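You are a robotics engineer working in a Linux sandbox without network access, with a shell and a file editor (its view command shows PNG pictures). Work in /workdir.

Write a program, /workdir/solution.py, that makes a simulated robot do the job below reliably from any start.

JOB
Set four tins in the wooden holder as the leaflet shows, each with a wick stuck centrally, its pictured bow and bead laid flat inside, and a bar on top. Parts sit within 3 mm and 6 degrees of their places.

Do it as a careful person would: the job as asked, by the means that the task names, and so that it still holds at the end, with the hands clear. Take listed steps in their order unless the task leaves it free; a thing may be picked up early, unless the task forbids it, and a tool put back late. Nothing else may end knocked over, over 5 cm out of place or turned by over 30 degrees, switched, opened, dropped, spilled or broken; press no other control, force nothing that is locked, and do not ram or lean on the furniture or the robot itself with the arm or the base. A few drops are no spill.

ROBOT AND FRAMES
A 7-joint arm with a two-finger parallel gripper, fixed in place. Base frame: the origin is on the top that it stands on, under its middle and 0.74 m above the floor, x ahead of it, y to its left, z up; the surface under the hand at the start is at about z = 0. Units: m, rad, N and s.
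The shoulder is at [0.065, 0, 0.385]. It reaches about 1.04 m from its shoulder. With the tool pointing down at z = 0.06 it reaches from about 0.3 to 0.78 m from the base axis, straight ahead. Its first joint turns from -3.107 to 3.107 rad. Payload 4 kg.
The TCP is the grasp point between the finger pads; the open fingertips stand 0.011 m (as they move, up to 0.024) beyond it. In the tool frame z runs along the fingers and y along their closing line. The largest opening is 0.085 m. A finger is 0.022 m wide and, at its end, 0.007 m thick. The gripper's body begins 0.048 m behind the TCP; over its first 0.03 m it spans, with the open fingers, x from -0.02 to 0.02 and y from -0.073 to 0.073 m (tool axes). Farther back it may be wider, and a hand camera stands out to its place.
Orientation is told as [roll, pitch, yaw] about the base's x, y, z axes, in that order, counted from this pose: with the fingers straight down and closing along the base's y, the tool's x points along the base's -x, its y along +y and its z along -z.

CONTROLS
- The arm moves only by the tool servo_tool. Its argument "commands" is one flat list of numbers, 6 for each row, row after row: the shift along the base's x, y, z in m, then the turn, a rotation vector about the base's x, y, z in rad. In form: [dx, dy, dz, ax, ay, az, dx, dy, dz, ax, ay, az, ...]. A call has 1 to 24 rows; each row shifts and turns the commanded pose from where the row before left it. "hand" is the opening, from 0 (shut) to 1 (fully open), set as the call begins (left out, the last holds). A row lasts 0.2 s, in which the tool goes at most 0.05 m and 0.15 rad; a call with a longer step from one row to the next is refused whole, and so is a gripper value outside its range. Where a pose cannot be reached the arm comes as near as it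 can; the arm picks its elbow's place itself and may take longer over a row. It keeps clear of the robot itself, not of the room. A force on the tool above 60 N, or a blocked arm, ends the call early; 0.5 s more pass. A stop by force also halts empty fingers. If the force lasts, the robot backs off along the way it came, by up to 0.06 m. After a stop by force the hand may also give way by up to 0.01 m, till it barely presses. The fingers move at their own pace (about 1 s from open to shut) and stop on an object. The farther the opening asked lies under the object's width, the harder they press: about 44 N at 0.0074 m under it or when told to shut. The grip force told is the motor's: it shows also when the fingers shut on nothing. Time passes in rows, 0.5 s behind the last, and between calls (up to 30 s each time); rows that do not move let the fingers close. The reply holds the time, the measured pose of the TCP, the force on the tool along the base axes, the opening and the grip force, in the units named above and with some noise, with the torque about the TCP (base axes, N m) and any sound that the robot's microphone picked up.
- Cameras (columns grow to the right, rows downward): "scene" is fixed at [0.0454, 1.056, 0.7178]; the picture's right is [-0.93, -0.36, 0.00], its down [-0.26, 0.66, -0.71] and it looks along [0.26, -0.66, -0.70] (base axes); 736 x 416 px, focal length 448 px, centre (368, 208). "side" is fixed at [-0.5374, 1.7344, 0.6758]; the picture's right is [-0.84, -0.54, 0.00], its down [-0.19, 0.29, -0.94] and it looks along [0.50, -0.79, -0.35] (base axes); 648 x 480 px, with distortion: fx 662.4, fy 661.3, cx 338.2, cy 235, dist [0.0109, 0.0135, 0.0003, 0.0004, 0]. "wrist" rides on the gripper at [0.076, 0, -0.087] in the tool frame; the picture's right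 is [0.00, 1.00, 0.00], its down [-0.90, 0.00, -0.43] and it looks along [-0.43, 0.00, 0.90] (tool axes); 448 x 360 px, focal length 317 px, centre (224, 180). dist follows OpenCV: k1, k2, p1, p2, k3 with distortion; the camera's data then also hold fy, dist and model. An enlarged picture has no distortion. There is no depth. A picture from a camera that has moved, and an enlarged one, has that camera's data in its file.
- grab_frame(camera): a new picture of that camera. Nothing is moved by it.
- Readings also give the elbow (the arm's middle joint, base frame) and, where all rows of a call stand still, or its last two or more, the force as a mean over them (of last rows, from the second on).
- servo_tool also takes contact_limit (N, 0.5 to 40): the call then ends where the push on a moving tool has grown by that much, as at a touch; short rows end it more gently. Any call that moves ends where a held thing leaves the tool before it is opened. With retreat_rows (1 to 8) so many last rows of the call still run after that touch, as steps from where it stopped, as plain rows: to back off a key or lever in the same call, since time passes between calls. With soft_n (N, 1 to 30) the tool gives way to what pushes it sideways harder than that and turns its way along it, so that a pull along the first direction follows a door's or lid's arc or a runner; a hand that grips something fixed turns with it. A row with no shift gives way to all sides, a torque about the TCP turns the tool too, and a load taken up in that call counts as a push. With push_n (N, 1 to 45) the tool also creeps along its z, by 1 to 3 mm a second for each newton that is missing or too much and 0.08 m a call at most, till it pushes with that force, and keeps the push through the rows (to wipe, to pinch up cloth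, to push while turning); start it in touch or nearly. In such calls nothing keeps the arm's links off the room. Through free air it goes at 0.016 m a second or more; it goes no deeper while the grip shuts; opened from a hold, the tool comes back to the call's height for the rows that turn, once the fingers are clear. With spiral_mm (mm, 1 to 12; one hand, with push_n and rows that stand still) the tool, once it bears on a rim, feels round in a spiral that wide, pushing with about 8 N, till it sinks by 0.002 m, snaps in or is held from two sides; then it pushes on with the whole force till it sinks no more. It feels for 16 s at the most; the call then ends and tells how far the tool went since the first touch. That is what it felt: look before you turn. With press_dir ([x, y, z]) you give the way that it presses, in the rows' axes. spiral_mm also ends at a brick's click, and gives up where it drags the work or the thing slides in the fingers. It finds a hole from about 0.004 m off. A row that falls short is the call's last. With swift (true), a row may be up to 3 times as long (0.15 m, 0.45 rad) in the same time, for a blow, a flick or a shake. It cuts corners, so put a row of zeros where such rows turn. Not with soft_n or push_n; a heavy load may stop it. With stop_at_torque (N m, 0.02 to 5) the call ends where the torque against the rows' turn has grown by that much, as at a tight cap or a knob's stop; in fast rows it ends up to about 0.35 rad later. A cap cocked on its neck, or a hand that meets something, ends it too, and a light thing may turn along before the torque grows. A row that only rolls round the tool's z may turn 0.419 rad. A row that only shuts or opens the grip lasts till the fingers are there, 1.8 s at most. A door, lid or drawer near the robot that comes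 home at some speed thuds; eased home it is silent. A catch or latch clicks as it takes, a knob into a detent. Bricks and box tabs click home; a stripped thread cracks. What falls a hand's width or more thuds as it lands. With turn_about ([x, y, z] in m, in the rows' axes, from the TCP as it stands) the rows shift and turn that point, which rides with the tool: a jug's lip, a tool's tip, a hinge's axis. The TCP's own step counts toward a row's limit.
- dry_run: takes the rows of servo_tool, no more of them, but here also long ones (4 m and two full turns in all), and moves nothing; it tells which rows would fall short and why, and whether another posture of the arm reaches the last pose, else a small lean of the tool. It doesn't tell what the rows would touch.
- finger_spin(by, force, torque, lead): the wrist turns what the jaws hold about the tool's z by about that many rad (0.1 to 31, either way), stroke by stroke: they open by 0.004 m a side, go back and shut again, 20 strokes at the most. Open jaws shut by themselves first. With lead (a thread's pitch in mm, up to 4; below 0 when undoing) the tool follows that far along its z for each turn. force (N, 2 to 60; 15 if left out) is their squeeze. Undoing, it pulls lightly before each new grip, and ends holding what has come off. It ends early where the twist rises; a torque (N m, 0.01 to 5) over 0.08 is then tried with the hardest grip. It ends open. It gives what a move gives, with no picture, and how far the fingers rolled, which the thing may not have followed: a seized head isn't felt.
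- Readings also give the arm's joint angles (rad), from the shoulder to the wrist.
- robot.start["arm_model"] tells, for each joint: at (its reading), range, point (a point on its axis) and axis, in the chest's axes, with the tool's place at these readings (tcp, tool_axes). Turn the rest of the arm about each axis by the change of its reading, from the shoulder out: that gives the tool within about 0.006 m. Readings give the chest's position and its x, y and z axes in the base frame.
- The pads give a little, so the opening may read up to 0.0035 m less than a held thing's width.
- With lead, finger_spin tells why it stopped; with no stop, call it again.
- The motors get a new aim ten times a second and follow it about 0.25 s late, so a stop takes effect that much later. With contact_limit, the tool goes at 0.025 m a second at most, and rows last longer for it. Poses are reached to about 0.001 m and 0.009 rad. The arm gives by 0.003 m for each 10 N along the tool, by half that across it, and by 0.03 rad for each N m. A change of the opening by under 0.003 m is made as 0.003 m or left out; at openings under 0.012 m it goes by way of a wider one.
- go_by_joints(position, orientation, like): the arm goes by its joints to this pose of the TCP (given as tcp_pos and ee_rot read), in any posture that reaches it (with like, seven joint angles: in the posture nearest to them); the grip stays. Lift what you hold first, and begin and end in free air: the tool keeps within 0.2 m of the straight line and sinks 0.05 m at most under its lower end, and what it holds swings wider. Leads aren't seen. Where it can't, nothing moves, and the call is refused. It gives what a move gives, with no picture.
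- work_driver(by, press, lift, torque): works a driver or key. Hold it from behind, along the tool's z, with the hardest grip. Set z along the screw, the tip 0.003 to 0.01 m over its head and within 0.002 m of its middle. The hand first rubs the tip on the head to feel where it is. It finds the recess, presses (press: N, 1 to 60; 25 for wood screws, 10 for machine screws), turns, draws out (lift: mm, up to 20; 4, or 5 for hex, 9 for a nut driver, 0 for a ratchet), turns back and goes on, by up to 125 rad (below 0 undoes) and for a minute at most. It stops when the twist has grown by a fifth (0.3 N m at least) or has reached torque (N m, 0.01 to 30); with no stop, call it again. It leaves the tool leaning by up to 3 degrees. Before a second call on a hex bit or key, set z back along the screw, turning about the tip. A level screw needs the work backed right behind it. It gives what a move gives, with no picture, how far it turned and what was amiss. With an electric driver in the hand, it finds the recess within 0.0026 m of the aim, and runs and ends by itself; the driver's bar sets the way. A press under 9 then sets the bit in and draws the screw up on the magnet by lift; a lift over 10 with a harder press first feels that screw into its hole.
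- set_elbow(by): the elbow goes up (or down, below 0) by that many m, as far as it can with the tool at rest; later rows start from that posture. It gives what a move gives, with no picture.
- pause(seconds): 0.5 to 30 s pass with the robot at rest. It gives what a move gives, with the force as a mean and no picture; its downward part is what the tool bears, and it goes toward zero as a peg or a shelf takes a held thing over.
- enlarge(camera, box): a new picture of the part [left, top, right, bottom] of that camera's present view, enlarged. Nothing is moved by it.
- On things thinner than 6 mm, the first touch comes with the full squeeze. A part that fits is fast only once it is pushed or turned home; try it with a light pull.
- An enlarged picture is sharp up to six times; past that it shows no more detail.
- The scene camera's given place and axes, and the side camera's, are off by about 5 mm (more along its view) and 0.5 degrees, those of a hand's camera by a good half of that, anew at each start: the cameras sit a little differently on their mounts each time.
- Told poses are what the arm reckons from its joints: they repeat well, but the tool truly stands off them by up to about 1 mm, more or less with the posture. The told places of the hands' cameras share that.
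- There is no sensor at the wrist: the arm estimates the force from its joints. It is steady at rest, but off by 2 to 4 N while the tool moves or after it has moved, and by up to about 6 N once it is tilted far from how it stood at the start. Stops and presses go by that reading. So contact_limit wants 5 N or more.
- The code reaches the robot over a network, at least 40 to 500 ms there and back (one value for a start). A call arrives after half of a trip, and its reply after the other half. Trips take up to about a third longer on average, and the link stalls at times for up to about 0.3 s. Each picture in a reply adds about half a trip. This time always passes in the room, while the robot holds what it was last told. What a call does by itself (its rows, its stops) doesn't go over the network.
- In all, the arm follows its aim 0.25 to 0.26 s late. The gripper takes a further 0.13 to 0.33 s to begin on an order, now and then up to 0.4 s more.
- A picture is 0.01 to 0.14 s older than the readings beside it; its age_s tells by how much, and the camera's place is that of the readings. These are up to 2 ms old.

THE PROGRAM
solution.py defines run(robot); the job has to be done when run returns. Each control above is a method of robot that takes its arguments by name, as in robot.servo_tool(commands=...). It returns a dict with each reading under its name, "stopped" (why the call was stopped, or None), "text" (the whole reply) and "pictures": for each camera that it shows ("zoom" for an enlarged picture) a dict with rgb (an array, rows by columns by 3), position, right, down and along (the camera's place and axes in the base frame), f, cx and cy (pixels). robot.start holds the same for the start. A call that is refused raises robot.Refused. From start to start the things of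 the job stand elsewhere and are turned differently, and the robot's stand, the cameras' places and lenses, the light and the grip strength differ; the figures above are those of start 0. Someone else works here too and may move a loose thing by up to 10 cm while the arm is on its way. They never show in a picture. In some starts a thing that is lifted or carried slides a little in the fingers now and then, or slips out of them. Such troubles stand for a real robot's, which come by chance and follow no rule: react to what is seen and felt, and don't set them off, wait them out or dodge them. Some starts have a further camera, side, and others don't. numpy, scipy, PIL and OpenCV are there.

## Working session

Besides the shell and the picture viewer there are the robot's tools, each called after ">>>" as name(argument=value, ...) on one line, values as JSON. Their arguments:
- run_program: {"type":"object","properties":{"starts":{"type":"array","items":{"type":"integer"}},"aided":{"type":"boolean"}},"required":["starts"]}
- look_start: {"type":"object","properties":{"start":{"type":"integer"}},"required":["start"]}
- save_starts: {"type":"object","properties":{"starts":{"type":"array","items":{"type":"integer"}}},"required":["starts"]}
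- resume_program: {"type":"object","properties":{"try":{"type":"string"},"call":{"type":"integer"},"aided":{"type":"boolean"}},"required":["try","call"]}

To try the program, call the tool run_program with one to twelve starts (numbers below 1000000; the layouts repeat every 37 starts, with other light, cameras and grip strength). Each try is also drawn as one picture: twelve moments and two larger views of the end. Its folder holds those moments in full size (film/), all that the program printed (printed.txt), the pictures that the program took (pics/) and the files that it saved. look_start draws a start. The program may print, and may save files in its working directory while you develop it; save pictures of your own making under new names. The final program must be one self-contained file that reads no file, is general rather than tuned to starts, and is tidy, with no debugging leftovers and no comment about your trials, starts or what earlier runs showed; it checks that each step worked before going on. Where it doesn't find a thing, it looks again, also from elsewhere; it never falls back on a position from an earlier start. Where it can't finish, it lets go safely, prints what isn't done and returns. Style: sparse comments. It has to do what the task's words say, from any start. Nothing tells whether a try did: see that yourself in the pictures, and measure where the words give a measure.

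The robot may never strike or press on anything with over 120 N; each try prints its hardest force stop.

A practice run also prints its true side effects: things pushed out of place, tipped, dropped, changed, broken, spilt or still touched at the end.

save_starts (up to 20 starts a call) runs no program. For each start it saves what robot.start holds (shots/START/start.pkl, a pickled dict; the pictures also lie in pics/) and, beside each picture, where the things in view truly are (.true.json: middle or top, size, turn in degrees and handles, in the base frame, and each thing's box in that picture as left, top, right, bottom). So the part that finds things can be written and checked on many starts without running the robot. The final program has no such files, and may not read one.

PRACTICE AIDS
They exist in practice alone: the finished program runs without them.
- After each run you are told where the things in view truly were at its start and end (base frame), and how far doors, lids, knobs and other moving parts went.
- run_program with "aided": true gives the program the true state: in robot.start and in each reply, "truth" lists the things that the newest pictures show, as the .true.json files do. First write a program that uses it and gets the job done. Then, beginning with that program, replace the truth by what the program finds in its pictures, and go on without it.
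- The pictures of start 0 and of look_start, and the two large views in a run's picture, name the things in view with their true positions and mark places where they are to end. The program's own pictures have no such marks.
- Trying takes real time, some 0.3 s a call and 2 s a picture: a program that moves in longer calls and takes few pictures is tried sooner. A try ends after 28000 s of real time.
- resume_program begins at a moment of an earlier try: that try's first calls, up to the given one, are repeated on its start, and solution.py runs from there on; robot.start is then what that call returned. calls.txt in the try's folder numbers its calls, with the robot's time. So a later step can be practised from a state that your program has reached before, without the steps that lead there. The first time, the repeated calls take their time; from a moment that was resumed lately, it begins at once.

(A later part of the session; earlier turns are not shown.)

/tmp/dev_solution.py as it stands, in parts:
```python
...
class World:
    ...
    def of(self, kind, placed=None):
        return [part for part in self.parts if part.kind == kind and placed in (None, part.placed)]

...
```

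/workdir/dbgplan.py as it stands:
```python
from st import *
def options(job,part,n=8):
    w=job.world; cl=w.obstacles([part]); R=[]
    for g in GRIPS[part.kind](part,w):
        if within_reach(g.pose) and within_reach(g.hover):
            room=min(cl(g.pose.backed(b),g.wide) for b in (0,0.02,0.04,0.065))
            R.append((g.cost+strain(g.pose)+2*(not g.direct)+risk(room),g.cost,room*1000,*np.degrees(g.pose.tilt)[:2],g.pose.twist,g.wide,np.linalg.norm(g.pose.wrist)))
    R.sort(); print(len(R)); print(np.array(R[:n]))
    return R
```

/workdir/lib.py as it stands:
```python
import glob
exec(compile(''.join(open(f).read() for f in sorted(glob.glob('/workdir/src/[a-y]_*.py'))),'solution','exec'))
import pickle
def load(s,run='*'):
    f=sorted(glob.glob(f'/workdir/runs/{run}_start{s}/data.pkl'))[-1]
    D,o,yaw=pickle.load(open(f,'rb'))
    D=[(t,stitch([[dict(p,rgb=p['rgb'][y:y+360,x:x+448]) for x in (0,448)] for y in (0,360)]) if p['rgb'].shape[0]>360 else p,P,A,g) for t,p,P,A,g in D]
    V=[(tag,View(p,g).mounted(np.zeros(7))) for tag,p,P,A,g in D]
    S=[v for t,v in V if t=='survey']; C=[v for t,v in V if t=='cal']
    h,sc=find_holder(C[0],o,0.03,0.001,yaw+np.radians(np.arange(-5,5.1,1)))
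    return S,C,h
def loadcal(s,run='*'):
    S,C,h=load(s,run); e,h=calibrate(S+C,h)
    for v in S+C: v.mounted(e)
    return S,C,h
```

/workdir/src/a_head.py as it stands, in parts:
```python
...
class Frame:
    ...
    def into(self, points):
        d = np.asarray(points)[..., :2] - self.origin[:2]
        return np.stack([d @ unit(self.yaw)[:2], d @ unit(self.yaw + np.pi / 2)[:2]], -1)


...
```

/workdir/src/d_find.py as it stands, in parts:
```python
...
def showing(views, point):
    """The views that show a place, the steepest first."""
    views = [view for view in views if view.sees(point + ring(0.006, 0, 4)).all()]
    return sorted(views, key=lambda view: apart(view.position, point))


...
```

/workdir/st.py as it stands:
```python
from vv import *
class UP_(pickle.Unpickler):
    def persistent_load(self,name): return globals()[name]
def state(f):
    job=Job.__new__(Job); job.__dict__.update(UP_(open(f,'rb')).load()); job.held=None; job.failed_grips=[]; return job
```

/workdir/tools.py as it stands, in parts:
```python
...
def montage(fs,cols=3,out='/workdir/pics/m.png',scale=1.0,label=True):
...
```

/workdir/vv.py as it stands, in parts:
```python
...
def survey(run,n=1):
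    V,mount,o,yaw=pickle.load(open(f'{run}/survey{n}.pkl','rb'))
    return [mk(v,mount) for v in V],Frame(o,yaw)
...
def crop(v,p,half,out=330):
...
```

>>> run_program(starts=[2,7,20,22,23,25], aided=true)

```text
start 2: the program ran to its end; ended at 3705 s after 2548 calls; force stops 1, the hardest at 60 N; side effects: none; picture: runs/107_start2/film.png
truly, at the start (base frame, m): unwicked tin middle [0.422, 0.375, 0.013], turned 77.0 degrees; tabbed wick middle [0.578, -0.079, 0.027], turned 75.0 degrees; puffy black bow middle [0.423, -0.003, 0.008], turned -125.0 degrees; large yellow bead middle [0.361, -0.006, 0.011], turned -135.0 degrees; wick bar middle [0.72, 0.2, 0.006], turned -70.0 degrees; unwicked tin middle [0.398, 0.268, 0.013], turned -130.0 degrees; tabbed wick middle [0.399, -0.202, 0.027], turned 80.0 degrees; puffy red bow middle [0.364, 0.056, 0.008], turned -150.0 degrees; large green bead middle [0.42, -0.065, 0.011], turned -135.0 degrees; wick bar middle [0.757, 0.31, 0.006], turned -50.0 degrees; unwicked tin middle [0.333, 0.181, 0.013], turned 45.0 degrees; tabbed wick middle [0.311, -0.115, 0.027], turned 52.0 degrees; puffy blue bow middle [0.453, -0.033, 0.008], turned -135.0 degrees; large pink bead middle [0.331, 0.024, 0.011], turned -135.0 degrees; wick bar middle [0.502, 0.302, 0.006], turned 0.0 degrees; unwicked tin middle [0.677, 0.081, 0.013], turned -135.0 degrees
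truly, at the end (base frame, m): unwicked tin middle [0.518, 0.179, 0.019], turned 45.0 degrees; tabbed wick middle [0.518, 0.055, 0.035], turned 112.0 degrees; puffy black bow middle [0.423, -0.003, 0.008], turned -125.0 degrees; large yellow bead middle [0.361, -0.006, 0.011], turned -135.0 degrees; wick bar middle [0.72, 0.2, 0.006], turned -70.0 degrees; unwicked tin middle [0.523, 0.053, 0.019], turned -175.0 degrees; tabbed wick middle [0.581, 0.117, 0.035], turned 152.0 degrees; puffy red bow middle [0.364, 0.056, 0.008], turned -150.0 degrees; large green bead middle [0.42, -0.065, 0.011], turned -135.0 degrees; wick bar middle [0.757, 0.31, 0.006], turned -50.0 degrees; unwicked tin middle [0.584, 0.113, 0.019], turned 25.0 degrees; tabbed wick middle [0.458, 0.119, 0.035], turned 113.0 degrees; puffy blue bow middle [0.453, -0.033, 0.008], turned -135.0 degrees; large pink bead middle [0.331, 0.024, 0.011], turned -135.0 degrees; wick bar middle [0.502, 0.302, 0.006], turned 0.0 degrees; unwicked tin middle [0.457, 0.118, 0.019], turned -116.0 degrees
Not done: wick 2, wick 3, bow 1, bow 2, bow 3, bow 4, bead 1, bead 2, bead 3, bead 4, bar 1, bar 2, bar 3, bar 4
real 1524

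start 7: the program crashed; ended at 1555 s after 1303 calls; force stops 0; side effects: none; picture: runs/107_start7/film.png
truly, at the start (base frame, m): unwicked tin middle [0.147, 0.636, 0.013], turned 106.0 degrees; tabbed wick middle [0.111, 0.25, 0.027], turned 172.0 degrees; puffy black bow middle [0.251, 0.247, 0.008], turned -80.0 degrees; large yellow bead middle [0.209, 0.201, 0.011], turned -90.0 degrees; wick bar middle [0.351, 0.48, 0.006], turned 100.0 degrees; unwicked tin middle [0.489, 0.673, 0.013], turned 3.0 degrees; tabbed wick middle [0.366, 0.173, 0.027], turned 12.0 degrees; puffy red bow middle [0.167, 0.247, 0.008], turned -105.0 degrees; large green bead middle [0.293, 0.201, 0.011], turned -90.0 degrees; wick bar middle [0.253, 0.562, 0.006], turned 114.0 degrees; unwicked tin middle [0.093, 0.33, 0.013], turned -83.0 degrees; tabbed wick middle [0.179, 0.135, 0.007], turned 0.0 degrees; puffy blue bow middle [0.293, 0.247, 0.008], turned -90.0 degrees; large pink bead middle [0.167, 0.201, 0.011], turned -90.0 degrees; wick bar middle [0.069, 0.717, 0.006], turned 166.0 degrees; unwicked tin middle [0.06, 0.42, 0.013], turned 48.0 degrees
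truly, at the end (base frame, m): unwicked tin middle [0.282, 0.443, 0.019], turned 90.0 degrees; tabbed wick middle [0.28, 0.358, 0.035], turned 168.0 degrees; puffy black bow middle [0.251, 0.247, 0.008], turned -80.0 degrees; large yellow bead middle [0.209, 0.201, 0.011], turned -90.0 degrees; wick bar middle [0.351, 0.48, 0.006], turned 100.0 degrees; unwicked tin middle [0.441, 0.672, 0.025], turned 1.0 degrees; tabbed wick middle [0.188, 0.444, 0.035], turned 56.0 degrees; puffy red bow middle [0.167, 0.247, 0.008], turned -105.0 degrees; large green bead middle [0.293, 0.201, 0.011], turned -90.0 degrees; wick bar middle [0.253, 0.562, 0.006], turned 114.0 degrees; unwicked tin middle [0.282, 0.357, 0.019], turned -70.0 degrees; tabbed wick middle [0.017, 0.361, 0.027], turned -135.0 degrees; puffy blue bow middle [0.293, 0.247, 0.008], turned -90.0 degrees; large pink bead middle [0.167, 0.201, 0.011], turned -90.0 degrees; wick bar middle [0.069, 0.717, 0.006], turned 166.0 degrees; unwicked tin middle [0.19, 0.443, 0.019], turned 37.0 degrees
ow 3, bow 4, bead 1, bead 2, bead 3, bead 4, bar 1, bar 2, bar 3, bar 4
real 1135
Traceback (most recent call last):
  File "solution.py", line 2961, in run
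    elif min(np.linalg.norm(np.subtract(robot.r.start["tcp_pos"],p)) for p in ([0.5359,-0.091,0.2416],[0.5284,0.1803,0.3104]))<0.002: experiment(job,log)
                                                                                                                                      ~~~~~~~~~~^^^^^^^^^
  File "solution.py", line 2978, in experiment
    job.step(kind,k)
    ~~~~~~~~^^^^^^^^
  File "solution.py", line 2914, in dumped
    PK(open(f'state_{kind}{k}_{robot.n}.pkl','wb')).dump({a:getattr(job,a) for a in('mount','world','done','holder','ghosts','surveys','play','unchecked','jolted','fetched','label_errors','bow_back')}); step(kind,k)
                                                                                                                                                                                                           ~~~~^^^^^^^^
  File "solution.py", line 2825, in step
    if (self.done[kind][k] and not self.in_the_way(k)) or self.put(kind, k):
                                                          ~~~~~~~~^^^^^^^^^
  File "solution.py", line 2805, in put
    self.take([first] if kind == "bead" else parts, k if ready else None)
    ~~~~~~~~~^^^^^^^^^^^^^^^^^^^^^^^^^^^^^^^^^^^^^^^^^^^^^^^^^^^^^^^^^^^^
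  File "solution.py", line 2897, in g
    r=f(*a,**k); after(r,*a,**k); return r
  File "solution.py", line 2092, in take
    part, grip = self.plan(parts, k)
                 ~~~~~~~~~^^^^^^^^^^
  File "solution.py", line 2897, in g
    r=f(*a,**k); after(r,*a,**k); return r
  File "solution.py", line 2075, in plan
    placing = self.best_pose(part, grip, self.places(part, grip, k), self.contents(k))[0]
                                         ~~~~~~~~~~~^^^^^^^^^^^^^^^
  File "solution.py", line 2034, in places
    return [(self.aim(part.kind, k), self.world.holder.yaw + yaw) for yaw in yaws]
             ~~~~~~~~^^^^^^^^^^^^^^
  File "solution.py", line 2019, in aim
    frame, floor = Frame(tin.foot - self.play[k] / 2, self.world.holder.yaw), tin.foot[2] + TIN_FLOOR
                         ^^^^^^^^
AttributeError: 'NoneType' object has no attribute 'foot'

start 20: the program ran to its end; ended at 2612 s after 1891 calls; force stops 0; side effects: none; picture: runs/107_start20/film.png
truly, at the start (base frame, m): unwicked tin middle [0.033, 0.407, 0.013], turned -24.0 degrees; tabbed wick middle [0.381, 0.337, 0.027], turned -8.0 degrees; puffy black bow middle [0.251, 0.297, 0.008], turned -80.0 degrees; large yellow bead middle [0.209, 0.251, 0.011], turned -90.0 degrees; wick bar middle [0.39, 0.648, 0.006], turned 32.0 degrees; unwicked tin middle [0.435, 0.742, 0.013], turned 1.0 degrees; tabbed wick middle [0.166, 0.185, 0.007], turned 0.0 degrees; puffy red bow middle [0.167, 0.297, 0.008], turned -105.0 degrees; large green bead middle [0.293, 0.251, 0.011], turned -90.0 degrees; wick bar middle [0.361, 0.763, 0.006], turned -108.0 degrees; unwicked tin middle [0.039, 0.532, 0.013], turned 101.0 degrees; tabbed wick middle [0.288, 0.178, 0.033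], turned -94.0 degrees; puffy blue bow middle [0.293, 0.297, 0.008], turned -90.0 degrees; large pink bead middle [0.167, 0.251, 0.011], turned -90.0 degrees; wick bar middle [0.251, 0.706, 0.006], turned -113.0 degrees; unwicked tin middle [0.026, 0.677, 0.013], turned -77.0 degrees
truly, at the end (base frame, m): unwicked tin middle [0.282, 0.407, 0.019], turned -46.0 degrees; tabbed wick middle [0.187, 0.493, 0.035], turned 20.0 degrees; puffy black bow middle [0.294, 0.494, 0.013], turned -90.0 degrees; large yellow bead middle [0.266, 0.493, 0.016], turned -145.0 degrees; wick bar middle [0.281, 0.408, 0.035], turned 90.0 degrees; unwicked tin middle [0.19, 0.407, 0.019], turned 15.0 degrees; tabbed wick middle [0.188, 0.406, 0.035], turned 72.0 degrees; puffy red bow middle [0.294, 0.407, 0.013], turned -90.0 degrees; large green bead middle [0.268, 0.408, 0.016], turned -147.0 degrees; wick bar middle [0.188, 0.406, 0.035], turned -89.0 degrees; unwicked tin middle [0.189, 0.493, 0.019], turned 90.0 degrees; tabbed wick middle [0.279, 0.494, 0.035], turned -63.0 degrees; puffy blue bow middle [0.201, 0.492, 0.013], turned -91.0 degrees; large pink bead middle [0.175, 0.492, 0.016], turned 73.0 degrees; wick bar middle [0.28, 0.494, 0.035], turned -90.0 degrees; unwicked tin middle [0.281, 0.493, 0.019], turned -117.0 degrees
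bead 1: the arm was stopped: stopped in row 13: the held thing left the tool; the commanded pose is now the measured one
bar 4: the grip on a bar failed
All four tins are ready.
real 1281

start 22: the program ran to its end; ended at 1251 s after 1035 calls; force stops 0; side effects: none; picture: runs/107_start22/film.png
truly, at the start (base frame, m): unwicked tin middle [0.615, 0.221, 0.013], turned -36.0 degrees; tabbed wick middle [0.542, -0.035, 0.027], turned -130.0 degrees; puffy black bow middle [0.431, -0.01, 0.008], turned -123.0 degrees; large yellow bead middle [0.369, -0.014, 0.011], turned -134.0 degrees; wick bar middle [0.886, 0.195, 0.006], turned -57.0 degrees; unwicked tin middle [0.637, 0.312, 0.013], turned -138.0 degrees; tabbed wick middle [0.638, 0.007, 0.027], turned -65.0 degrees; puffy red bow middle [0.37, 0.048, 0.008], turned -148.0 degrees; large green bead middle [0.43, -0.072, 0.011], turned -134.0 degrees; wick bar middle [0.756, 0.19, 0.006], turned -43.0 degrees; unwicked tin middle [0.685, 0.387, 0.013], turned -164.0 degrees; tabbed wick middle [0.414, -0.203, 0.027], turned 89.0 degrees; puffy blue bow middle [0.462, -0.039, 0.008], turned -133.0 degrees; large pink bead middle [0.338, 0.015, 0.011], turned -134.0 degrees; wick bar middle [0.789, 0.233, 0.006], turned 132.0 degrees; unwicked tin middle [0.414, 0.382, 0.013], turned 22.0 degrees
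truly, at the end (base frame, m): unwicked tin middle [0.522, 0.053, 0.019], turned -52.0 degrees; tabbed wick middle [0.517, 0.18, 0.035], turned -82.0 degrees; puffy black bow middle [0.592, 0.107, 0.013], turned -136.0 degrees; large yellow bead middle [0.573, 0.124, 0.016], turned -158.0 degrees; wick bar middle [0.455, 0.118, 0.035], turned 44.0 degrees; unwicked tin middle [0.518, 0.179, 0.019], turned -151.0 degrees; tabbed wick middle [0.583, 0.116, 0.035], turned -19.0 degrees; puffy red bow middle [0.53, 0.045, 0.013], turned -134.0 degrees; large green bead middle [0.512, 0.062, 0.016], turned -150.0 degrees; wick bar middle [0.584, 0.116, 0.035], turned 45.0 degrees; unwicked tin middle [0.457, 0.117, 0.019], turned -179.0 degrees; tabbed wick middle [0.456, 0.119, 0.035], turned 161.0 degrees; puffy blue bow middle [0.527, 0.172, 0.013], turned -134.0 degrees; large pink bead middle [0.509, 0.189, 0.016], turned 169.0 degrees; wick bar middle [0.522, 0.054, 0.035], turned 45.0 degrees; unwicked tin middle [0.584, 0.114, 0.019], turned -8.0 degrees
All four tins are ready.
real 647

start 23: the program ran to its end; ended at 1472 s after 1280 calls; force stops 0; side effects: none; picture: runs/107_start23/film.png
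truly, at the start (base frame, m): unwicked tin middle [0.165, 0.664, 0.013], turned 166.0 degrees; tabbed wick middle [0.358, 0.27, 0.027], turned -44.0 degrees; puffy black bow middle [0.251, 0.347, 0.008], turned -80.0 degrees; large yellow bead middle [0.209, 0.301, 0.011], turned -90.0 degrees; wick bar middle [0.481, 0.777, 0.006], turned 25.0 degrees; unwicked tin middle [0.06, 0.549, 0.013], turned -39.0 degrees; tabbed wick middle [0.221, 0.41, 0.016], turned 17.0 degrees; puffy red bow middle [0.167, 0.347, 0.008], turned -105.0 degrees; large green bead middle [0.293, 0.301, 0.011], turned -90.0 degrees; wick bar middle [0.273, 0.656, 0.006], turned -117.0 degrees; unwicked tin middle [0.078, 0.46, 0.013], turned -84.0 degrees; tabbed wick middle [0.4, 0.408, 0.027], turned -83.0 degrees; puffy blue bow middle [0.293, 0.347, 0.008], turned -90.0 degrees; large pink bead middle [0.167, 0.301, 0.011], turned -90.0 degrees; wick bar middle [0.382, 0.524, 0.006], turned 169.0 degrees; unwicked tin middle [0.035, 0.704, 0.013], turned -64.0 degrees
truly, at the end (base frame, m): unwicked tin middle [0.19, 0.457, 0.019], turned -178.0 degrees; tabbed wick middle [0.188, 0.542, 0.035], turned 3.0 degrees; puffy black bow middle [0.294, 0.542, 0.013], turned -90.0 degrees; large yellow bead middle [0.268, 0.542, 0.016], turned -143.0 degrees; wick bar middle [0.281, 0.458, 0.035], turned 90.0 degrees; unwicked tin middle [0.19, 0.543, 0.019], turned -53.0 degrees; tabbed wick middle [0.188, 0.457, 0.035], turned 153.0 degrees; puffy red bow middle [0.294, 0.458, 0.013], turned -89.0 degrees; large green bead middle [0.268, 0.458, 0.016], turned -143.0 degrees; wick bar middle [0.188, 0.543, 0.035], turned -90.0 degrees; unwicked tin middle [0.282, 0.458, 0.019],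 turned -114.0 degrees; tabbed wick middle [0.28, 0.542, 0.035], turned -33.0 degrees; puffy blue bow middle [0.201, 0.543, 0.013], turned -90.0 degrees; large pink bead middle [0.176, 0.542, 0.016], turned -169.0 degrees; wick bar middle [0.28, 0.543, 0.035], turned 90.0 degrees; unwicked tin middle [0.282, 0.543, 0.019], turned -77.0 degrees
wick 4: something is in the way of a wick
bar 3: the grip on a bar failed
All four tins are ready.
real 807

start 25: the program ran to its end; ended at 2630 s after 1962 calls; force stops 0; side effects: none; picture: runs/107_start25/film.png
truly, at the start (base frame, m): unwicked tin middle [0.043, 0.737, 0.013], turned -157.0 degrees; tabbed wick middle [0.339, 0.408, 0.027], turned 94.0 degrees; puffy black bow middle [0.251, 0.347, 0.008], turned -80.0 degrees; large yellow bead middle [0.209, 0.301, 0.011], turned -90.0 degrees; wick bar middle [0.286, 0.723, 0.006], turned 103.0 degrees; unwicked tin middle [0.217, 0.837, 0.013], turned -19.0 degrees; tabbed wick middle [0.066, 0.387, 0.027], turned 147.0 degrees; puffy red bow middle [0.167, 0.347, 0.008], turned -105.0 degrees; large green bead middle [0.293, 0.301, 0.011], turned -90.0 degrees; wick bar middle [0.397, 0.48, 0.006], turned 69.0 degrees; unwicked tin middle [0.357, 0.671, 0.013], turned 144.0 degrees; tabbed wick middle [0.393, 0.252, 0.027], turned 22.0 degrees; puffy blue bow middle [0.293, 0.347, 0.008], turned -90.0 degrees; large pink bead middle [0.167, 0.301, 0.011], turned -90.0 degrees; wick bar middle [0.107, 0.643, 0.006], turned 93.0 degrees; unwicked tin middle [0.003, 0.615, 0.013], turned -48.0 degrees
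truly, at the end (base frame, m): unwicked tin middle [0.282, 0.543, 0.019], turned -177.0 degrees; tabbed wick middle [0.279, 0.544, 0.035], turned 108.0 degrees; puffy black bow middle [0.294, 0.543, 0.013], turned -92.0 degrees; large yellow bead middle [0.267, 0.543, 0.016], turned -149.0 degrees; wick bar middle [0.189, 0.458, 0.035], turned 90.0 degrees; unwicked tin middle [0.189, 0.456, 0.019], turned -22.0 degrees; tabbed wick middle [0.188, 0.543, 0.035], turned 159.0 degrees; puffy red bow middle [0.293, 0.456, 0.013], turned -94.0 degrees; large green bead middle [0.268, 0.457, 0.016], turned -166.0 degrees; wick bar middle [0.28, 0.545, 0.035], turned 90.0 degrees; unwicked tin middle [0.281, 0.457, 0.019], turned 153.0 degrees; tabbed wick middle [0.279, 0.457, 0.035], turned 72.0 degrees; puffy blue bow middle [0.201, 0.543, 0.013], turned -91.0 degrees; large pink bead middle [0.176, 0.543, 0.016], turned -59.0 degrees; wick bar middle [0.188, 0.544, 0.035], turned 89.0 degrees; unwicked tin middle [0.19, 0.543, 0.019], turned -67.0 degrees
bow 1: the wick is not in its place
All four tins are ready.
real 1269
```

```bash
cd /workdir; grep -h ' X ' runs/107_start2/log.txt | cut -d' ' -f3- | tr '\n' ';'; echo; for s in 20 22 23 25; do echo "== $s: $(grep -c 'W push' runs/107_start$s/log.txt) push $(grep -c 'W drag' runs/107_start$s/log.txt) drag $(grep -c 'W press_again' runs/107_start$s/log.txt) press $(grep -c 'W centre' runs/107_start$s/log.txt) centre"; grep -E 'lifts|W press_again|W drag|W push|withdraw' runs/107_start$s/log.txt | awk '{ if ($2=="lifts") printf "%s%s ", substr($3,1,1), ($4?"t":"") ; else printf "%s%s ", $3, $4 }'; echo; done; python beads3.py 5.5 107 | cut -c1-150 | tail -30
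```

```text
shove 0 False;loose top 0 0 True;stuck test 0 True;shove 1 False;loose grip 1 0 False;loose top 1 1 True;stuck top 1 True;shove 2 False;loose top 2 0 True;stuck top 2 True;shove 3 False;loose top 3 0 True;stuck test 3 True;shove 0 False;loose grip 0 0 True;stuck test 0 True;shove 1 False;loose top 1 0 True;stuck top 1 True;shove 2 False;loose grip 2 0 False;loose top 2 1 True;stuck top 2 True;shove 3 False;loose grip 3 0 True;stuck top 3 False;shove 0 False;loose top 0 0 True;stuck top 0 False;shove 1 False;loose grip 1 0 False;loose top 1 1 True;stuck test 1 False;shove 2 False;loose top 2 0 True;trouble the wick is not in its place;shove 3 False;loose top 3 0 True;trouble the wick is not in its place;shove 0 False;loose grip 0 0 False;loose top 0 1 False;loose grip 0 2 True;stuck top 0 False;shove 1 False;loose top 1 0 True;stuck test 1 True;trouble the arm was stopped: stopped in row 1: the force on the tool passed its limit at 60 N (the readings are from after the stop); the commanded pose is now the measured one;shove 3 False;trouble the wick is not in its place;shove 0 False;loose top 0 0 True;trouble the wick is not in its place;shove 1 False;loose grip 1 0 False;loose top 1 1 True;stuck top 1 True;shove 2 False;loose top 2 0 True;stuck top 2 False;shove 3 False;loose top 3 0 True;stuck test 3 True;shove 0 False;loose grip 0 0 False;loose top 0 1 True;stuck test 0 True;
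== 20: 1 push 4 drag 7 press 3 centre
F press_again0 Tt T T T drag0 press_again0 Ft press_again0 Tt drag1 press_again1 Tt push1 drag1 press_again1 Ft press_again1 Tt drag3 press_again3 Tt 
== 22: 0 push 1 drag 1 press 0 centre
T T T T drag0 press_again0 Tt 
== 23: 0 push 0 drag 1 press 1 centre
T T T F press_again3 Tt 
== 25: 0 push 4 drag 8 press 4 centre
T T T T drag0 press_again0 Tt press_again1 Ft press_again1 Tt drag2 press_again2 Tt drag2 press_again2 Tt drag3 press_again3 Ft press_again3 Ft press_again3 Tt withdraw0 withdraw0 withdraw0 withdraw0 withdraw0 T 
20 2078 0 1.4 tip 9.6 rel (-4.3,-0.9) gaps 12.8 16.3 16.3 16.6 12.8 12.8 mv ( 0.1,-0.1) ( 0.5, 0.3) dtin ( 0.0, 0.1) dbow (-0.1, 0.0) bead (-14.8,-0.1
20 2122 1 1.4 tip 9.4 rel (-5.1,-0.1) gaps 12.8 16.3 16.3 16.3 12.5 12.5 mv ( 0.1,-0.0) ( 0.4,-0.4) dtin ( 0.1,-0.1) dbow (-0.0, 0.0) bead (-14.9,-0.3
20 2192 2 1.4 tip 9.4 rel (-2.6,-0.0) gaps 12.8 16.3 16.3 16.3 12.5 12.5 mv (-1.1, 0.4) ( 0.6,-0.4) dtin ( 0.0, 0.1) dbow ( 0.0,-0.0) bead (-13.6, 0.6
20 2251 3 1.3 tip 9.4 rel (-3.6,-1.5) gaps 12.8 16.6 16.6 16.6 12.8 12.8 mv ( 0.2, 0.1) ( 0.5,-0.1) dtin ( 0.0,-0.0) dbow ( 0.0,-0.1) bead (-13.6,-0.8
22 765 0 1.6 tip 9.2 rel (-4.3, 0.8) gaps 12.5 16.5 16.5 16.5 12.5 12.5 mv ( 0.1, 0.0) ( 0.1, 0.0) dtin (-0.0,-0.0) dbow (-0.0,-0.0) bead (-14.1, 0.6)
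22 804 1 1.2 tip 10.1 rel (-4.3,-0.1) gaps 12.9 16.8 16.8 16.8 12.9 12.9 mv (-0.0, 0.1) ( 0.4, 0.5) dtin ( 0.1, 0.3) dbow ( 0.3, 0.5) bead (-14.4,-0.7
22 844 2 1.2 tip 9.8 rel (-4.4,-0.0) gaps 12.5 16.8 16.8 16.8 13.5 13.5 mv ( 0.1,-0.1) ( 0.0,-0.3) dtin ( 0.1,-0.0) dbow ( 0.0,-0.0) bead (-14.0,-0.1)
22 881 3 1.2 tip 10.0 rel (-4.8, 0.1) gaps 12.9 16.5 16.5 16.5 12.5 12.5 mv ( 0.1,-0.1) ( 0.1, 0.2) dtin ( 0.2, 0.1) dbow ( 0.1, 0.0) bead (-14.7, 0.4
23 1001 0 1.4 tip 9.8 rel (-2.8,-0.8) gaps 12.8 16.8 16.8 16.8 12.8 12.8 mv (-0.0,-0.1) ( 0.3,-0.0) dtin (-0.3, 0.1) dbow ( 0.1, 0.6) bead (-13.8,-0.3
23 1042 1 1.2 tip 10.4 rel (-4.2,-0.3) gaps 12.8 16.8 16.8 16.8 12.8 12.8 mv ( 0.1,-0.0) ( 1.0, 0.5) dtin ( 0.0, 0.1) dbow ( 0.0, 0.0) bead (-14.3,-0.
23 1078 2 1.1 tip 10.2 rel (-4.2,-0.3) gaps 12.8 16.4 16.4 16.4 12.4 12.4 mv (-0.1,-0.1) ( 0.6,-0.4) dtin ( 0.0,-0.1) dbow (-0.0,-0.0) bead (-14.6, 0.
23 1130 3 1.4 tip 9.8 rel (-3.8, 0.1) gaps 12.8 16.4 16.4 16.4 12.4 12.4 mv (-0.0,-0.1) ( 0.9, 0.2) dtin ( 0.0, 0.0) dbow (-0.1,-0.0) bead (-14.2,-0.2
25 1287 0 1.7 tip 9.9 rel (-3.7,-1.0) gaps 13.6 17.3 17.3 17.3 13.1 13.1 mv ( 0.1,-0.0) ( 0.3, 0.1) dtin ( 0.5, 0.7) dbow ( 0.3,-0.7) bead (-13.3,-3.9
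25 1439 0 1.6 tip 9.6 rel (-4.5,-1.0) gaps 12.9 16.8 16.8 16.8 12.9 12.9 mv ( 0.2, 0.2) ( 1.0, 0.6) dtin ( 0.1, 0.1) dbow (-0.0, 0.1) bead (-14.6,-0.6
25 1484 1 1.3 tip 9.0 rel (-3.4,-0.7) gaps 12.4 16.3 16.3 16.3 12.4 12.4 mv ( 0.1,-0.1) ( 0.8, 0.5) dtin ( 0.1, 0.0) dbow (-0.0, 0.0) bead (-14.6, 0.0
25 1532 2 1.3 tip 9.6 rel (-2.7,-1.4) gaps 12.9 16.3 16.3 16.3 12.4 12.4 mv (-0.0,-0.1) (-0.2, 0.0) dtin ( 0.2, 0.1) dbow (-0.0,-0.0) bead (-13.8,-0.8
25 1595 3 1.5 tip 9.8 rel (-3.7,-1.3) gaps 12.9 16.8 16.8 16.8 12.9 12.9 mv ( 0.0, 0.0) ( 0.5, 0.4) dtin (-0.1,-0.1) dbow ( 0.0,-0.1) bead (-13.1,-0.5
25 2426 0 1.6 tip 10.2 rel (-4.5,-0.3) gaps 12.9 16.8 16.8 16.8 12.9 12.9 mv ( 0.2,-0.0) ( 0.8, 0.2) dtin ( 0.1, 0.0) dbow (-0.0,-0.0) bead (-14.0, 0.
```

```bash
cd /workdir; ./brief 107 7 0 1600 170 | grep -v ' I #' | head -50
```

```text
176s PLAN 0 tin [-175.56 19.7 0. ] yaw -0.0
207s PLAN 1 tin [-88.17 235.25 0. ] yaw -0.0
238s PLAN 2 tin [-142.39 -70.67 0. ] yaw -0.0
265s W dislodge tin [251.71 273.26 0. ] yaw -0.0 
265s W rake tin [251.71 273.26 0. ] yaw -0.0 
308s UNFLIP [0.976, -0.026, 0.113, 2.152, 0.023, 1.091, 0.168]
!! tin 4: no tin was found
399s UNFLIP [0.806, 0.215, 0.143, 2.115, 0.438, 1.04, -2.236]
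446s UNFLIP [1.213, 0.328, 0.279, 1.957, 0.37, 0.553, -0.984]
!! tin 4: no tin was found
542s UNFLIP [0.588, 0.19, -0.068, 2.288, -0.227, 1.253, 2.885]
!! tin 4: no tin was found
625s UNFLIP [0.752, 0.227, 0.332, 2.108, 0.274, 0.429, -0.677]
636s UNFLIP [0.246, -0.026, 0.279, 2.154, -0.014, 1.087, -0.227]
669s UNFLIP [1.349, 0.443, -0.969, 2.021, 0.813, 1.246, -2.473]
!! tin 4: no tin was found
!! tin 4: no tin was found
!! tin 4: no tin was found
951s UNFLIP [0.75, 0.223, 0.325, 2.114, 0.283, 0.426, -0.681]
962s UNFLIP [0.232, -0.024, 0.26, 2.152, -0.012, 1.087, -0.23]
996s UNFLIP [1.328, 0.438, -0.984, 2.019, 0.805, 1.241, -2.461]
!! tin 4: no tin was found
1128s PLAN 0 wick [ 129.68 -226.94 0. ] yaw -0.0 ax [-0.01 0.01 1. ]
1216s lifts True
1225s PLAN 1 wick [ 150.59 -272.85 0. ] yaw -0.0 ax [-0. 0.01 1. ]
1259s lifts True
1268s PLAN 2 wick [-125.08 -149.93 0. ]
1302s lifts True
1311s W dislodge wick [ -56.8 -238.87 5.92] yaw -90.0 ax [-0. -1. 0.02] 
1311s W rake wick [ -56.8 -238.87 5.92] yaw -90.0 ax [-0. -1. 0.02] 
1407s PLAN 3 wick [ 4.12 -244.23 6.86] yaw -110.2 ax [-0.34 -0.94 0.02] cost 3.31 direct False lean [-14. 5. 0.]
1449s PLAN 3 wick [ 4.53 -244.33 7.36] yaw -110.3 ax [-0.35 -0.94 0.01] cost 3.31 direct False lean [-14. 5. 0.]
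1506s parked
1506s PLAN 3 wick [-186.5 -43.38 7.5 ] yaw 120.0 ax [-0.5 0.86 -0.12] cost -0.6 direct False rights True lean [-35. -20. 0.]
1517s PLAN 3 wick [-188.53 -43.38 6.77] yaw 119.5 ax [-0.49 0.86 -0.11] cost -0.6 direct False rights True lean [-35. -20. 0.]
1552s parked
!! Not done: tin 4, wick 4, bow 1, bow 2, bow 3, bow 4, bead 1, bead 2, bead 3, bead 4, bar 1, bar 2, bar 3, bar 4
!! real 1135
```

```bash
cd /workdir; awk '{t=$2+0} t>=263 && t<=300' runs/107_start7/trace.txt | cut -c1-200 | sed 's/  */ /g'; ./brief 107 25 1270 1440 150; ./brief 107 25 1590 2450 130 | grep -v ' I #'; grep -B6 -A1 'passed its limit' runs/107_start2/trace.txt | sed 's/  */ /g' | cut -c1-170;  grep -B5 'passed its limit' runs/107_start2/log.txt | head -7 | cut -c1-170; ls runs/107_start7/pics | sed -n 70,90p | tr '\n' ' '
```

```text
202 265s servo 10 [ -15.3 -27.3 -3.2 386.7 -220.3 2.2] -> [266. 330. 100.3] [ -3. 440. -2096.] q [ 1.04 0.75 0.08 2.49 0.15 -0.54 -0.1 ] F [ 1. 0. -1.] 0.0851 
205 272s servo 1 [0. 0. 0. 0. 0. 0.] -> [266.1 330.1 100.3] [ -3. 440. -2096.] q [ 1.04 0.75 0.08 2.49 0.15 -0.54 -0.1 ] F [ 1. 0. -1.] 0.0 
206 277s servo 18 [ 212.4 343.2 -43. -571.5 -465.2 355.5] -> [478.7 672.4 56.8] [ 592. 0. -1567.] q [1.28 1.49 0.35 0.44 0.25 1.05 0.18] F [ 2. -0. -0.] 0.0 
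207 278s servo 3 [ -0.2 0.9 -15.5 0. -1.4 -3.8] -> [478.9 673.6 41.6] [ 592. 2. -1575.] q [1.28 1.53 0.35 0.39 0.24 1.07 0.17] F [ 3. -1. 2.] 0.0 
208 280s servo 5 [ -0.4 -0.3 -14.3 0. 0. 0. ] -> [478.2 673.3 26.7] [ 592. 2. -1575.] q [1.27 1.56 0.36 0.36 0.24 1.07 0.16] F [ 1. -1. 1.] 0.0 
209 283s servo 15 [-72. 0. 0. 0. 0. 0.] -> [405.6 673.9 27.7] [ 593. 2. -1574.] q [1.41 1.46 0.37 0.61 0.26 0.97 0.04] F [ 2. 0. -1.] 0.0 
210 284s servo 1 [ 5. -0. 0. 0. 0. 0.] -> [410.8 673.7 27.2] [ 592. 2. -1576.] q [1.4 1.47 0.37 0.6 0.26 0.98 0.04] F [ 0. -1. -1.] 0.0 
211 285s servo 3 [ 0. 0. 40. 0. 0. 0.] -> [410.4 673.3 66.8] [ 592. 2. -1574.] q [1.41 1.4 0.36 0.65 0.26 1. 0.07] F [ 1. -1. -1.] 0.0 
212 287s servo 1 [0. 0. 0. 0. 0. 0.] -> [411.4 673.6 67.2] [ 592. 3. -1574.] q [1.41 1.4 0.36 0.64 0.26 1. 0.07] F [ 2. -0. 0.] 0.0851 
213 290s servo 9 [ 0. 0. 242.3 0. 0. 0. ] -> [411. 673.2 309.5] [ 592. 3. -1574.] q [1.37 1.14 0.32 0.43 0.27 1.41 0.29] F [ 2. 0. -1.] 0.0851 
214 294s servo 18 [ 71.5 -552.5 -10.1 639.5 391.2 -596.5] -> [482.4 121.5 299.6] [ 4. 449. -2358.] q [-0.05 0.24 -0.15 2.08 -0.5 0.52 1.09] F [1. 0. 0.] 0.0851 
215 295s servo 1 [0. 0. 0. 0. 0. 0.] -> [482.5 121.6 299.2] [ 5. 445. -2356.] q [-0.04 0.24 -0.15 2.08 -0.5 0.52 1.09] F [1. 1. 0.] 0.0851 
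220 300s servo 20 [ -168.7 0.9 0.2 -287.7 78.9 -2075.9] -> [313.7 121.6 299. ] [ 0. 445. 1836.] q [ 1.47 0.29 0.77 2.1 0.23 1.04 -2.14] F [-1. -2. -1.] 0.0851 
1287s I #143 0 | tin [0.38 0.22] m0.15 t0 | wick [-2.34 0.97] m0.94 t0 | bow [11.42 0.02] -3.1 m0.82 t0 | bead [-12.9 -3.7] minf t38
1287s W withdraw 0 ('bead',)
1287s PLAN None bead [-58.9 39.3 8. ] yaw -0.1 direct False lean [ 1. -4. 0.]
1318s parked
1323s I #146 0 | tin [-0.16 0.54] m0.19 t0 | wick [-2.82 1.23] m1.02 t0 | bow [11.11 1.42] -4.1 m0.87 t0
1323s W centre 0 
1344s I #150 0 | tin [ 0.33 -0.14] m0.12 t0 | wick [-2.28 0.54] m0.90 t0 | bow [11.32 1.08] -3.9 m0.87 t0
1364s W examined bead [-160.25 39.34 0. ] yaw 59.9 flat False [0. 0. 1.] TRUE [-159.45 38.41 7. ] yaw -19 tilt 38
1382s W roll True [-4.67 2.07 0. ] 9 tilt 38
1398s W examined bead [-164.44 41. 0. ] yaw 59.9 flat False [0. 0. 1.] TRUE [-163.45 40.42 7. ] yaw -20 tilt 0
1398s W stood True 20 tilt 0
1398s PLAN 0 bead [-164.44 41. 0. ] yaw 59.9
1439s I #161 0 | tin [ 0.43 -0.03] m0.14 t0 | wick [-2.23 0.73] m0.92 t0 | bow [11.4 1.31] -4.0 m0.92 t0 | bead [-14.14 -0.59] m0.68 t0
1439s PLAN 1 bead [ -27.13 -199.52 4. ] yaw -116.2
1595s PLAN 0 bar [-128.61 142.99 0. ] yaw 93.3
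1644s W withdraw 0 ('bar',)
1644s PLAN None bar [-46.01 44.11 30. ] yaw 90.7
1671s parked
1675s W withdraw 0 ('bead',)
1675s PLAN None bead [-43.9 58.08 8. ] yaw -160.9 cost 0.3 direct False lean [-4. 0. 0.]
1704s parked
!! bow 1: the wick is not in its place
1709s W withdraw 0 ('wick', 'bow', 'bead', 'bar')
1783s PLAN None wick [-44.54 44.89 8. ]
1837s parked
1837s W dislodge bow [-33.23 41.53 8. ] yaw -2.7 
1842s W tip_out 0 
1842s PLAN None tin [-45.63 43.61 6. ] yaw -0.1 direct False lean [-27. -27. 0.]
1862s W withdraw 0 ('tin', 'wick', 'bow', 'bead', 'bar')
1908s UNFLIP [1.049, 0.291, 0.126, 2.005, 0.426, 1.073, -2.217]
2015s PLAN 0 wick [-259.51 -19.64 0. ] yaw -0.1 ax [-0.01 0.01 1. ]
2061s lifts True
2070s W centre 0 
2124s W examined bow [-192.16 -143.68 0. ] yaw 89.9 flat False [0. 0. 1.] TRUE [-191.71 -142.54 7. ] yaw -88 tilt 90
2124s PLAN None bow [-192.16 -143.68 0. ] yaw 89.9 direct False
2152s parked
2166s W examined bow [-221.75 -118.78 0. ] yaw -27.6 flat False [0. 0. 1.] TRUE [-220.67 -119.5 7. ] yaw -29 tilt 90
2166s PLAN None bow [-221.75 -118.78 0. ] yaw -27.6 direct False
2199s parked
2216s W examined bow [-219.53 -118.86 0. ] yaw -89.3 flat False [0. 0. 1.] TRUE [-218.67 -120.51 7. ] yaw -90 tilt 90
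2216s PLAN None bow [-219.53 -118.86 0. ] yaw -89.3 cost -1.5 direct False rights True lean [-36. -0. 0.]
2255s parked
2287s W examined bow [-215.47 -118.1 0. ] yaw 37.5 flat True [0. 0. 1.] TRUE [-214.67 -118.51 4. ] yaw 38 tilt 0
2287s PLAN 0 bow [-215.47 -118.1 0. ] yaw 37.5
2345s W examined bead [-159.59 -58.71 0. ] yaw 172.4 flat False [0. 0. 1.] TRUE [-158.59 -59.59 7. ] yaw 123 tilt 73
2362s W roll True [ 4.41 -6.74 0. ] 3 tilt 73
2378s W examined bead [-154.23 -67.04 0. ] yaw 172.4 flat False [0. 0. 1.] TRUE [-153.6 -67.6 7. ] yaw 123 tilt 0
2378s W stood True 23 tilt 0
2378s PLAN 0 bead [-154.23 -67.04 0. ] yaw 172.4
2426s PLAN 0 bar [-179.45 39.95 0. ] yaw 89.7
1960 2856s servo 15 [ -26.9 -10.6 -9.9 -105.4 -483.6 1017. ] -> [553.1 106.3 101. ] [ 4. 440. -2876.] q [ 0.2 0.78 0.01 2.12 0.18 -0.19 -0.12] F [ 1. -1. 2.] 0.0847 
1963 2859s servo 1 [0. 0. 0. 0. 0. 0.] -> [553.1 106.3 101. ] [ 4. 440. -2876.] q [ 0.2 0.78 0.01 2.12 0.18 -0.19 -0.12] F [ 1. -1. 2.] 0.018 
1964 2863s servo 15 [ -33.6 -52. 2.3 108.4 482.8 -1015.9] -> [519. 53.9 103.3] [ -5. 5. 2356.] q [ 0.21 0.79 0.15 1.82 -0.2 0.55 -0.72] F [1. 1. 1.] 0.018 
1966 2865s servo 1 [2. 1.7 0. 0. 0. 0. ] -> [521.1 55.8 103.3] [ -5. 5. 2356.] q [ 0.22 0.79 0.15 1.81 -0.2 0.55 -0.72] F [-0. 1. 2.] 0.018 
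1967 2867s servo 4 [ -0.1 -0.2 -39. -0. 7.1 1. ] -> [527.8 56.8 80.1] [ 5. 5. 2354.] q [ 0.22 0.85 0.15 1.78 -0.21 0.53 -0.73] F [ 1. 1. 33.] 0.018 
1968 2868s servo 1 [-3.4 -0.6 -7.9 0. 0. 0. ] -> [527.7 55.9 80. ] [ 5. 9. 2354.] q [ 0.22 0.85 0.15 1.78 -0.21 0.52 -0.73] F [ 2. 2. 40.] 0.0184 
1969 2869s servo 1 [-3.3 -0.2 -7.9 0. 0. 0. ] -> [528. 55.9 79.9] [ 12. 12. 2355.] q [ 0.23 0.85 0.16 1.78 -0.21 0.53 -0.73] F [1. 1. 6.] 0.018 stopped in row 1: the forc
1970 2871s servo 1 [0. 0. 0. 0. 0. 0.] -> [528.1 56.1 80.3] [ 7. 12. 2354.] q [ 0.23 0.85 0.16 1.78 -0.21 0.52 -0.73] F [1. 0. 1.] 0.0299 
2842s   look #294 tin [46.58 42.71  6.  ] yaw 45.0 sc 0.99 d [ 0.22 -0.16] 0.0 TRUE [46.59 41.9  19.  ] yaw 161 tilt 0
2846s   lifts True 0.004
2856s INSPECT #297 1  | tin [-0.19 -0.62] 0.0 m0.22 s1.00 t0 | wick [-3.65 -0.32] 0.0 m1.22 s1.00 t0
2856s X stuck test 1 True
2863s   look #298 tin [ 46.93 -42.82   6.  ] yaw 45.0 sc 0.98 d [0.19 0.36] 0.0 TRUE [ 47.23 -43.66  19.  ] yaw -42 tilt 0
2869s   STOP stopped in row 1: the force on the tool passed its limit at 60 N (the readings are from after the stop); the commanded pose is now the measured one gap 0.018
2869s X trouble the arm was stopped: stopped in row 1: the force on the tool passed its limit at 60 N (the readings are from after the stop); the commanded pose is now th
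058_zoom.png 062_zoom.json 062_zoom.png 063_zoom.json 063_zoom.png 064_zoom.json 064_zoom.png 065_zoom.json 065_zoom.png 069_zoom.json 069_zoom.png 070_zoom.json 070_zoom.png 071_zoom.json 071_zoom.png 072_zoom.json 072_zoom.png 075_zoom.json 075_zoom.png 076_zoom.json 076_zoom.png 
```

```bash
cd /workdir; python - <<E
from vv import *
V,h=survey('runs/107_start7',1); V2,_=survey('runs/107_start7',2)
p=np.array([0.465,0.672,0.01])
montage([crop(v,p,0.12,400)[0] for v in showing(V,p)[:2]+showing(V2,p)[:2]],4)
E
```

```text
(no output)
```

View /workdir/pics/m.png

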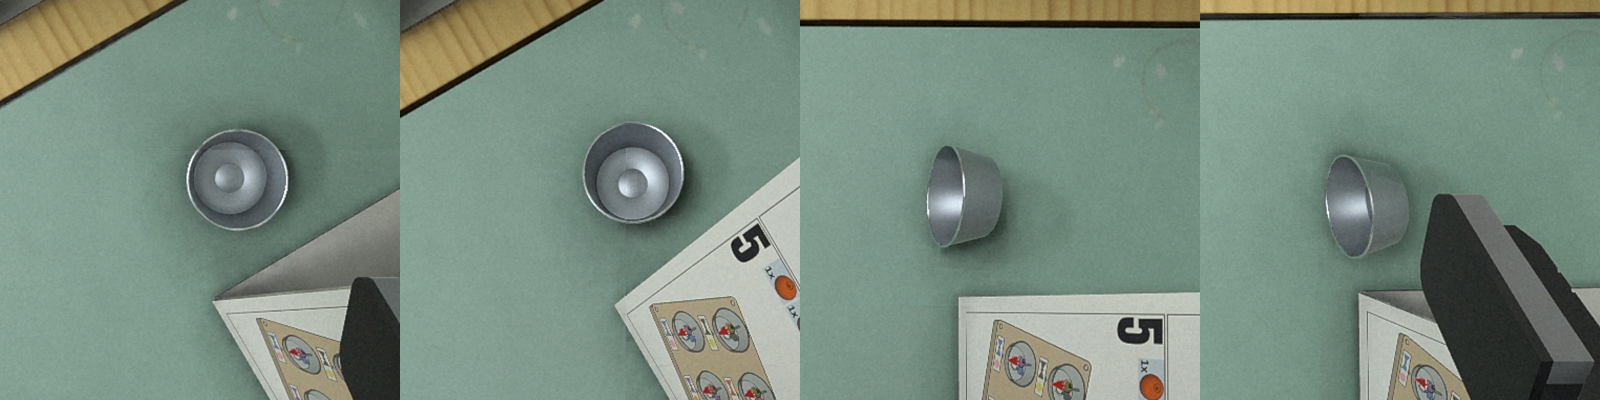

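```bash
cd /workdir; for d in $(ls -d runs/*_start7 runs/*_start20 runs/*_start25); do [ -f $d/log.txt ] && echo $d $(grep -E 'PLAN [0-9N].* tin \[ ?(2[0-9][0-9]|19[0-9])|rake tin' $d/log.txt | head -2 | cut -c1-160); done; grep -l 'rake tin' runs/*/log.txt; ls runs/107_start7 | grep state_tin; python - <<E
from dbgplan import *
import glob
job=state(sorted(glob.glob('runs/107_start7/state_tin3_*.pkl'),key=lambda f:int(f.split('_')[-1][:-4]))[0]); w=job.world; h=job.holder
part=[p for p in w.of('tin') if not p.placed][0]
R=options(job,part,6)
print(w.wall, h.into(w.leaflet.origin), np.degrees(w.leaflet.yaw-h.yaw))
E
```

```text
runs/043_start7
runs/071_start7
runs/094_start7 274s W rake tin [251.52 273.1 0. ] yaw 0.0 sc 0.93 360s PLAN 3 tin [240.06 265.86 0. ] yaw 0.0 sc 0.97 cost 1.5 direct False rights False lean [ -0. -45. 0.] twist -1.29 w 0.072
runs/095_start7 269s W rake tin [251.62 273.32 0. ] yaw 0.0 sc 0.94 363s PLAN 3 tin [240.83 270.91 0. ] yaw 0.0 sc 0.92 cost 1.5 direct False rights False lean [ -0. -45. 0.] twist -1.29 w 0.072
runs/096_start7
runs/097_start7
runs/098_start7
runs/099_start7
runs/100_start7
runs/101_start20 319s PLAN 3 tin [199.62 291.75 0. ] yaw -0.2 sc 0.96 cost 1.0 direct True rights False lean [ 26. -15. 0.] twist -0.07 w 0.072
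runs/101_start25
runs/107_start20 325s PLAN 3 tin [200.04 291.76 0. ] yaw -0.2 sc 0.95 cost 1.0 direct True rights False lean [ 26. -15. 0.] twist -0.07 w 0.072
runs/107_start25
runs/107_start7 265s W rake tin [251.71 273.26 0. ] yaw -0.0 sc 0.91
runs/094_start7/log.txt
runs/095_start7/log.txt
runs/107_start7/log.txt
state_tin0_135.pkl
state_tin1_157.pkl
state_tin2_182.pkl
state_tin3_204.pkl
state_tin3_211.pkl
state_tin3_305.pkl
state_tin3_406.pkl
state_tin3_504.pkl
state_tin3_604.pkl
state_tin3_702.pkl
state_tin3_799.pkl
72
[[ 18.25   1.77  -8.62  -0.   -38.    -1.24   0.07   0.72]
 [ 18.95   2.    -8.63  -0.   -45.    -1.28   0.07   0.72]
 [ 20.75   1.27 -11.62  -0.   -38.    -1.24   0.07   0.72]
 [ 21.11   0.67 -14.94   5.18 -19.32  -0.85   0.07   0.72]
 [ 21.23   1.   -14.72   7.76 -28.98  -0.9    0.07   0.69]
 [ 21.24   1.5  -14.24   7.76 -28.98  -0.9    0.07   0.69]]
0.40800000000000003 [0.21 0.  ] -0.020021982492077393
```

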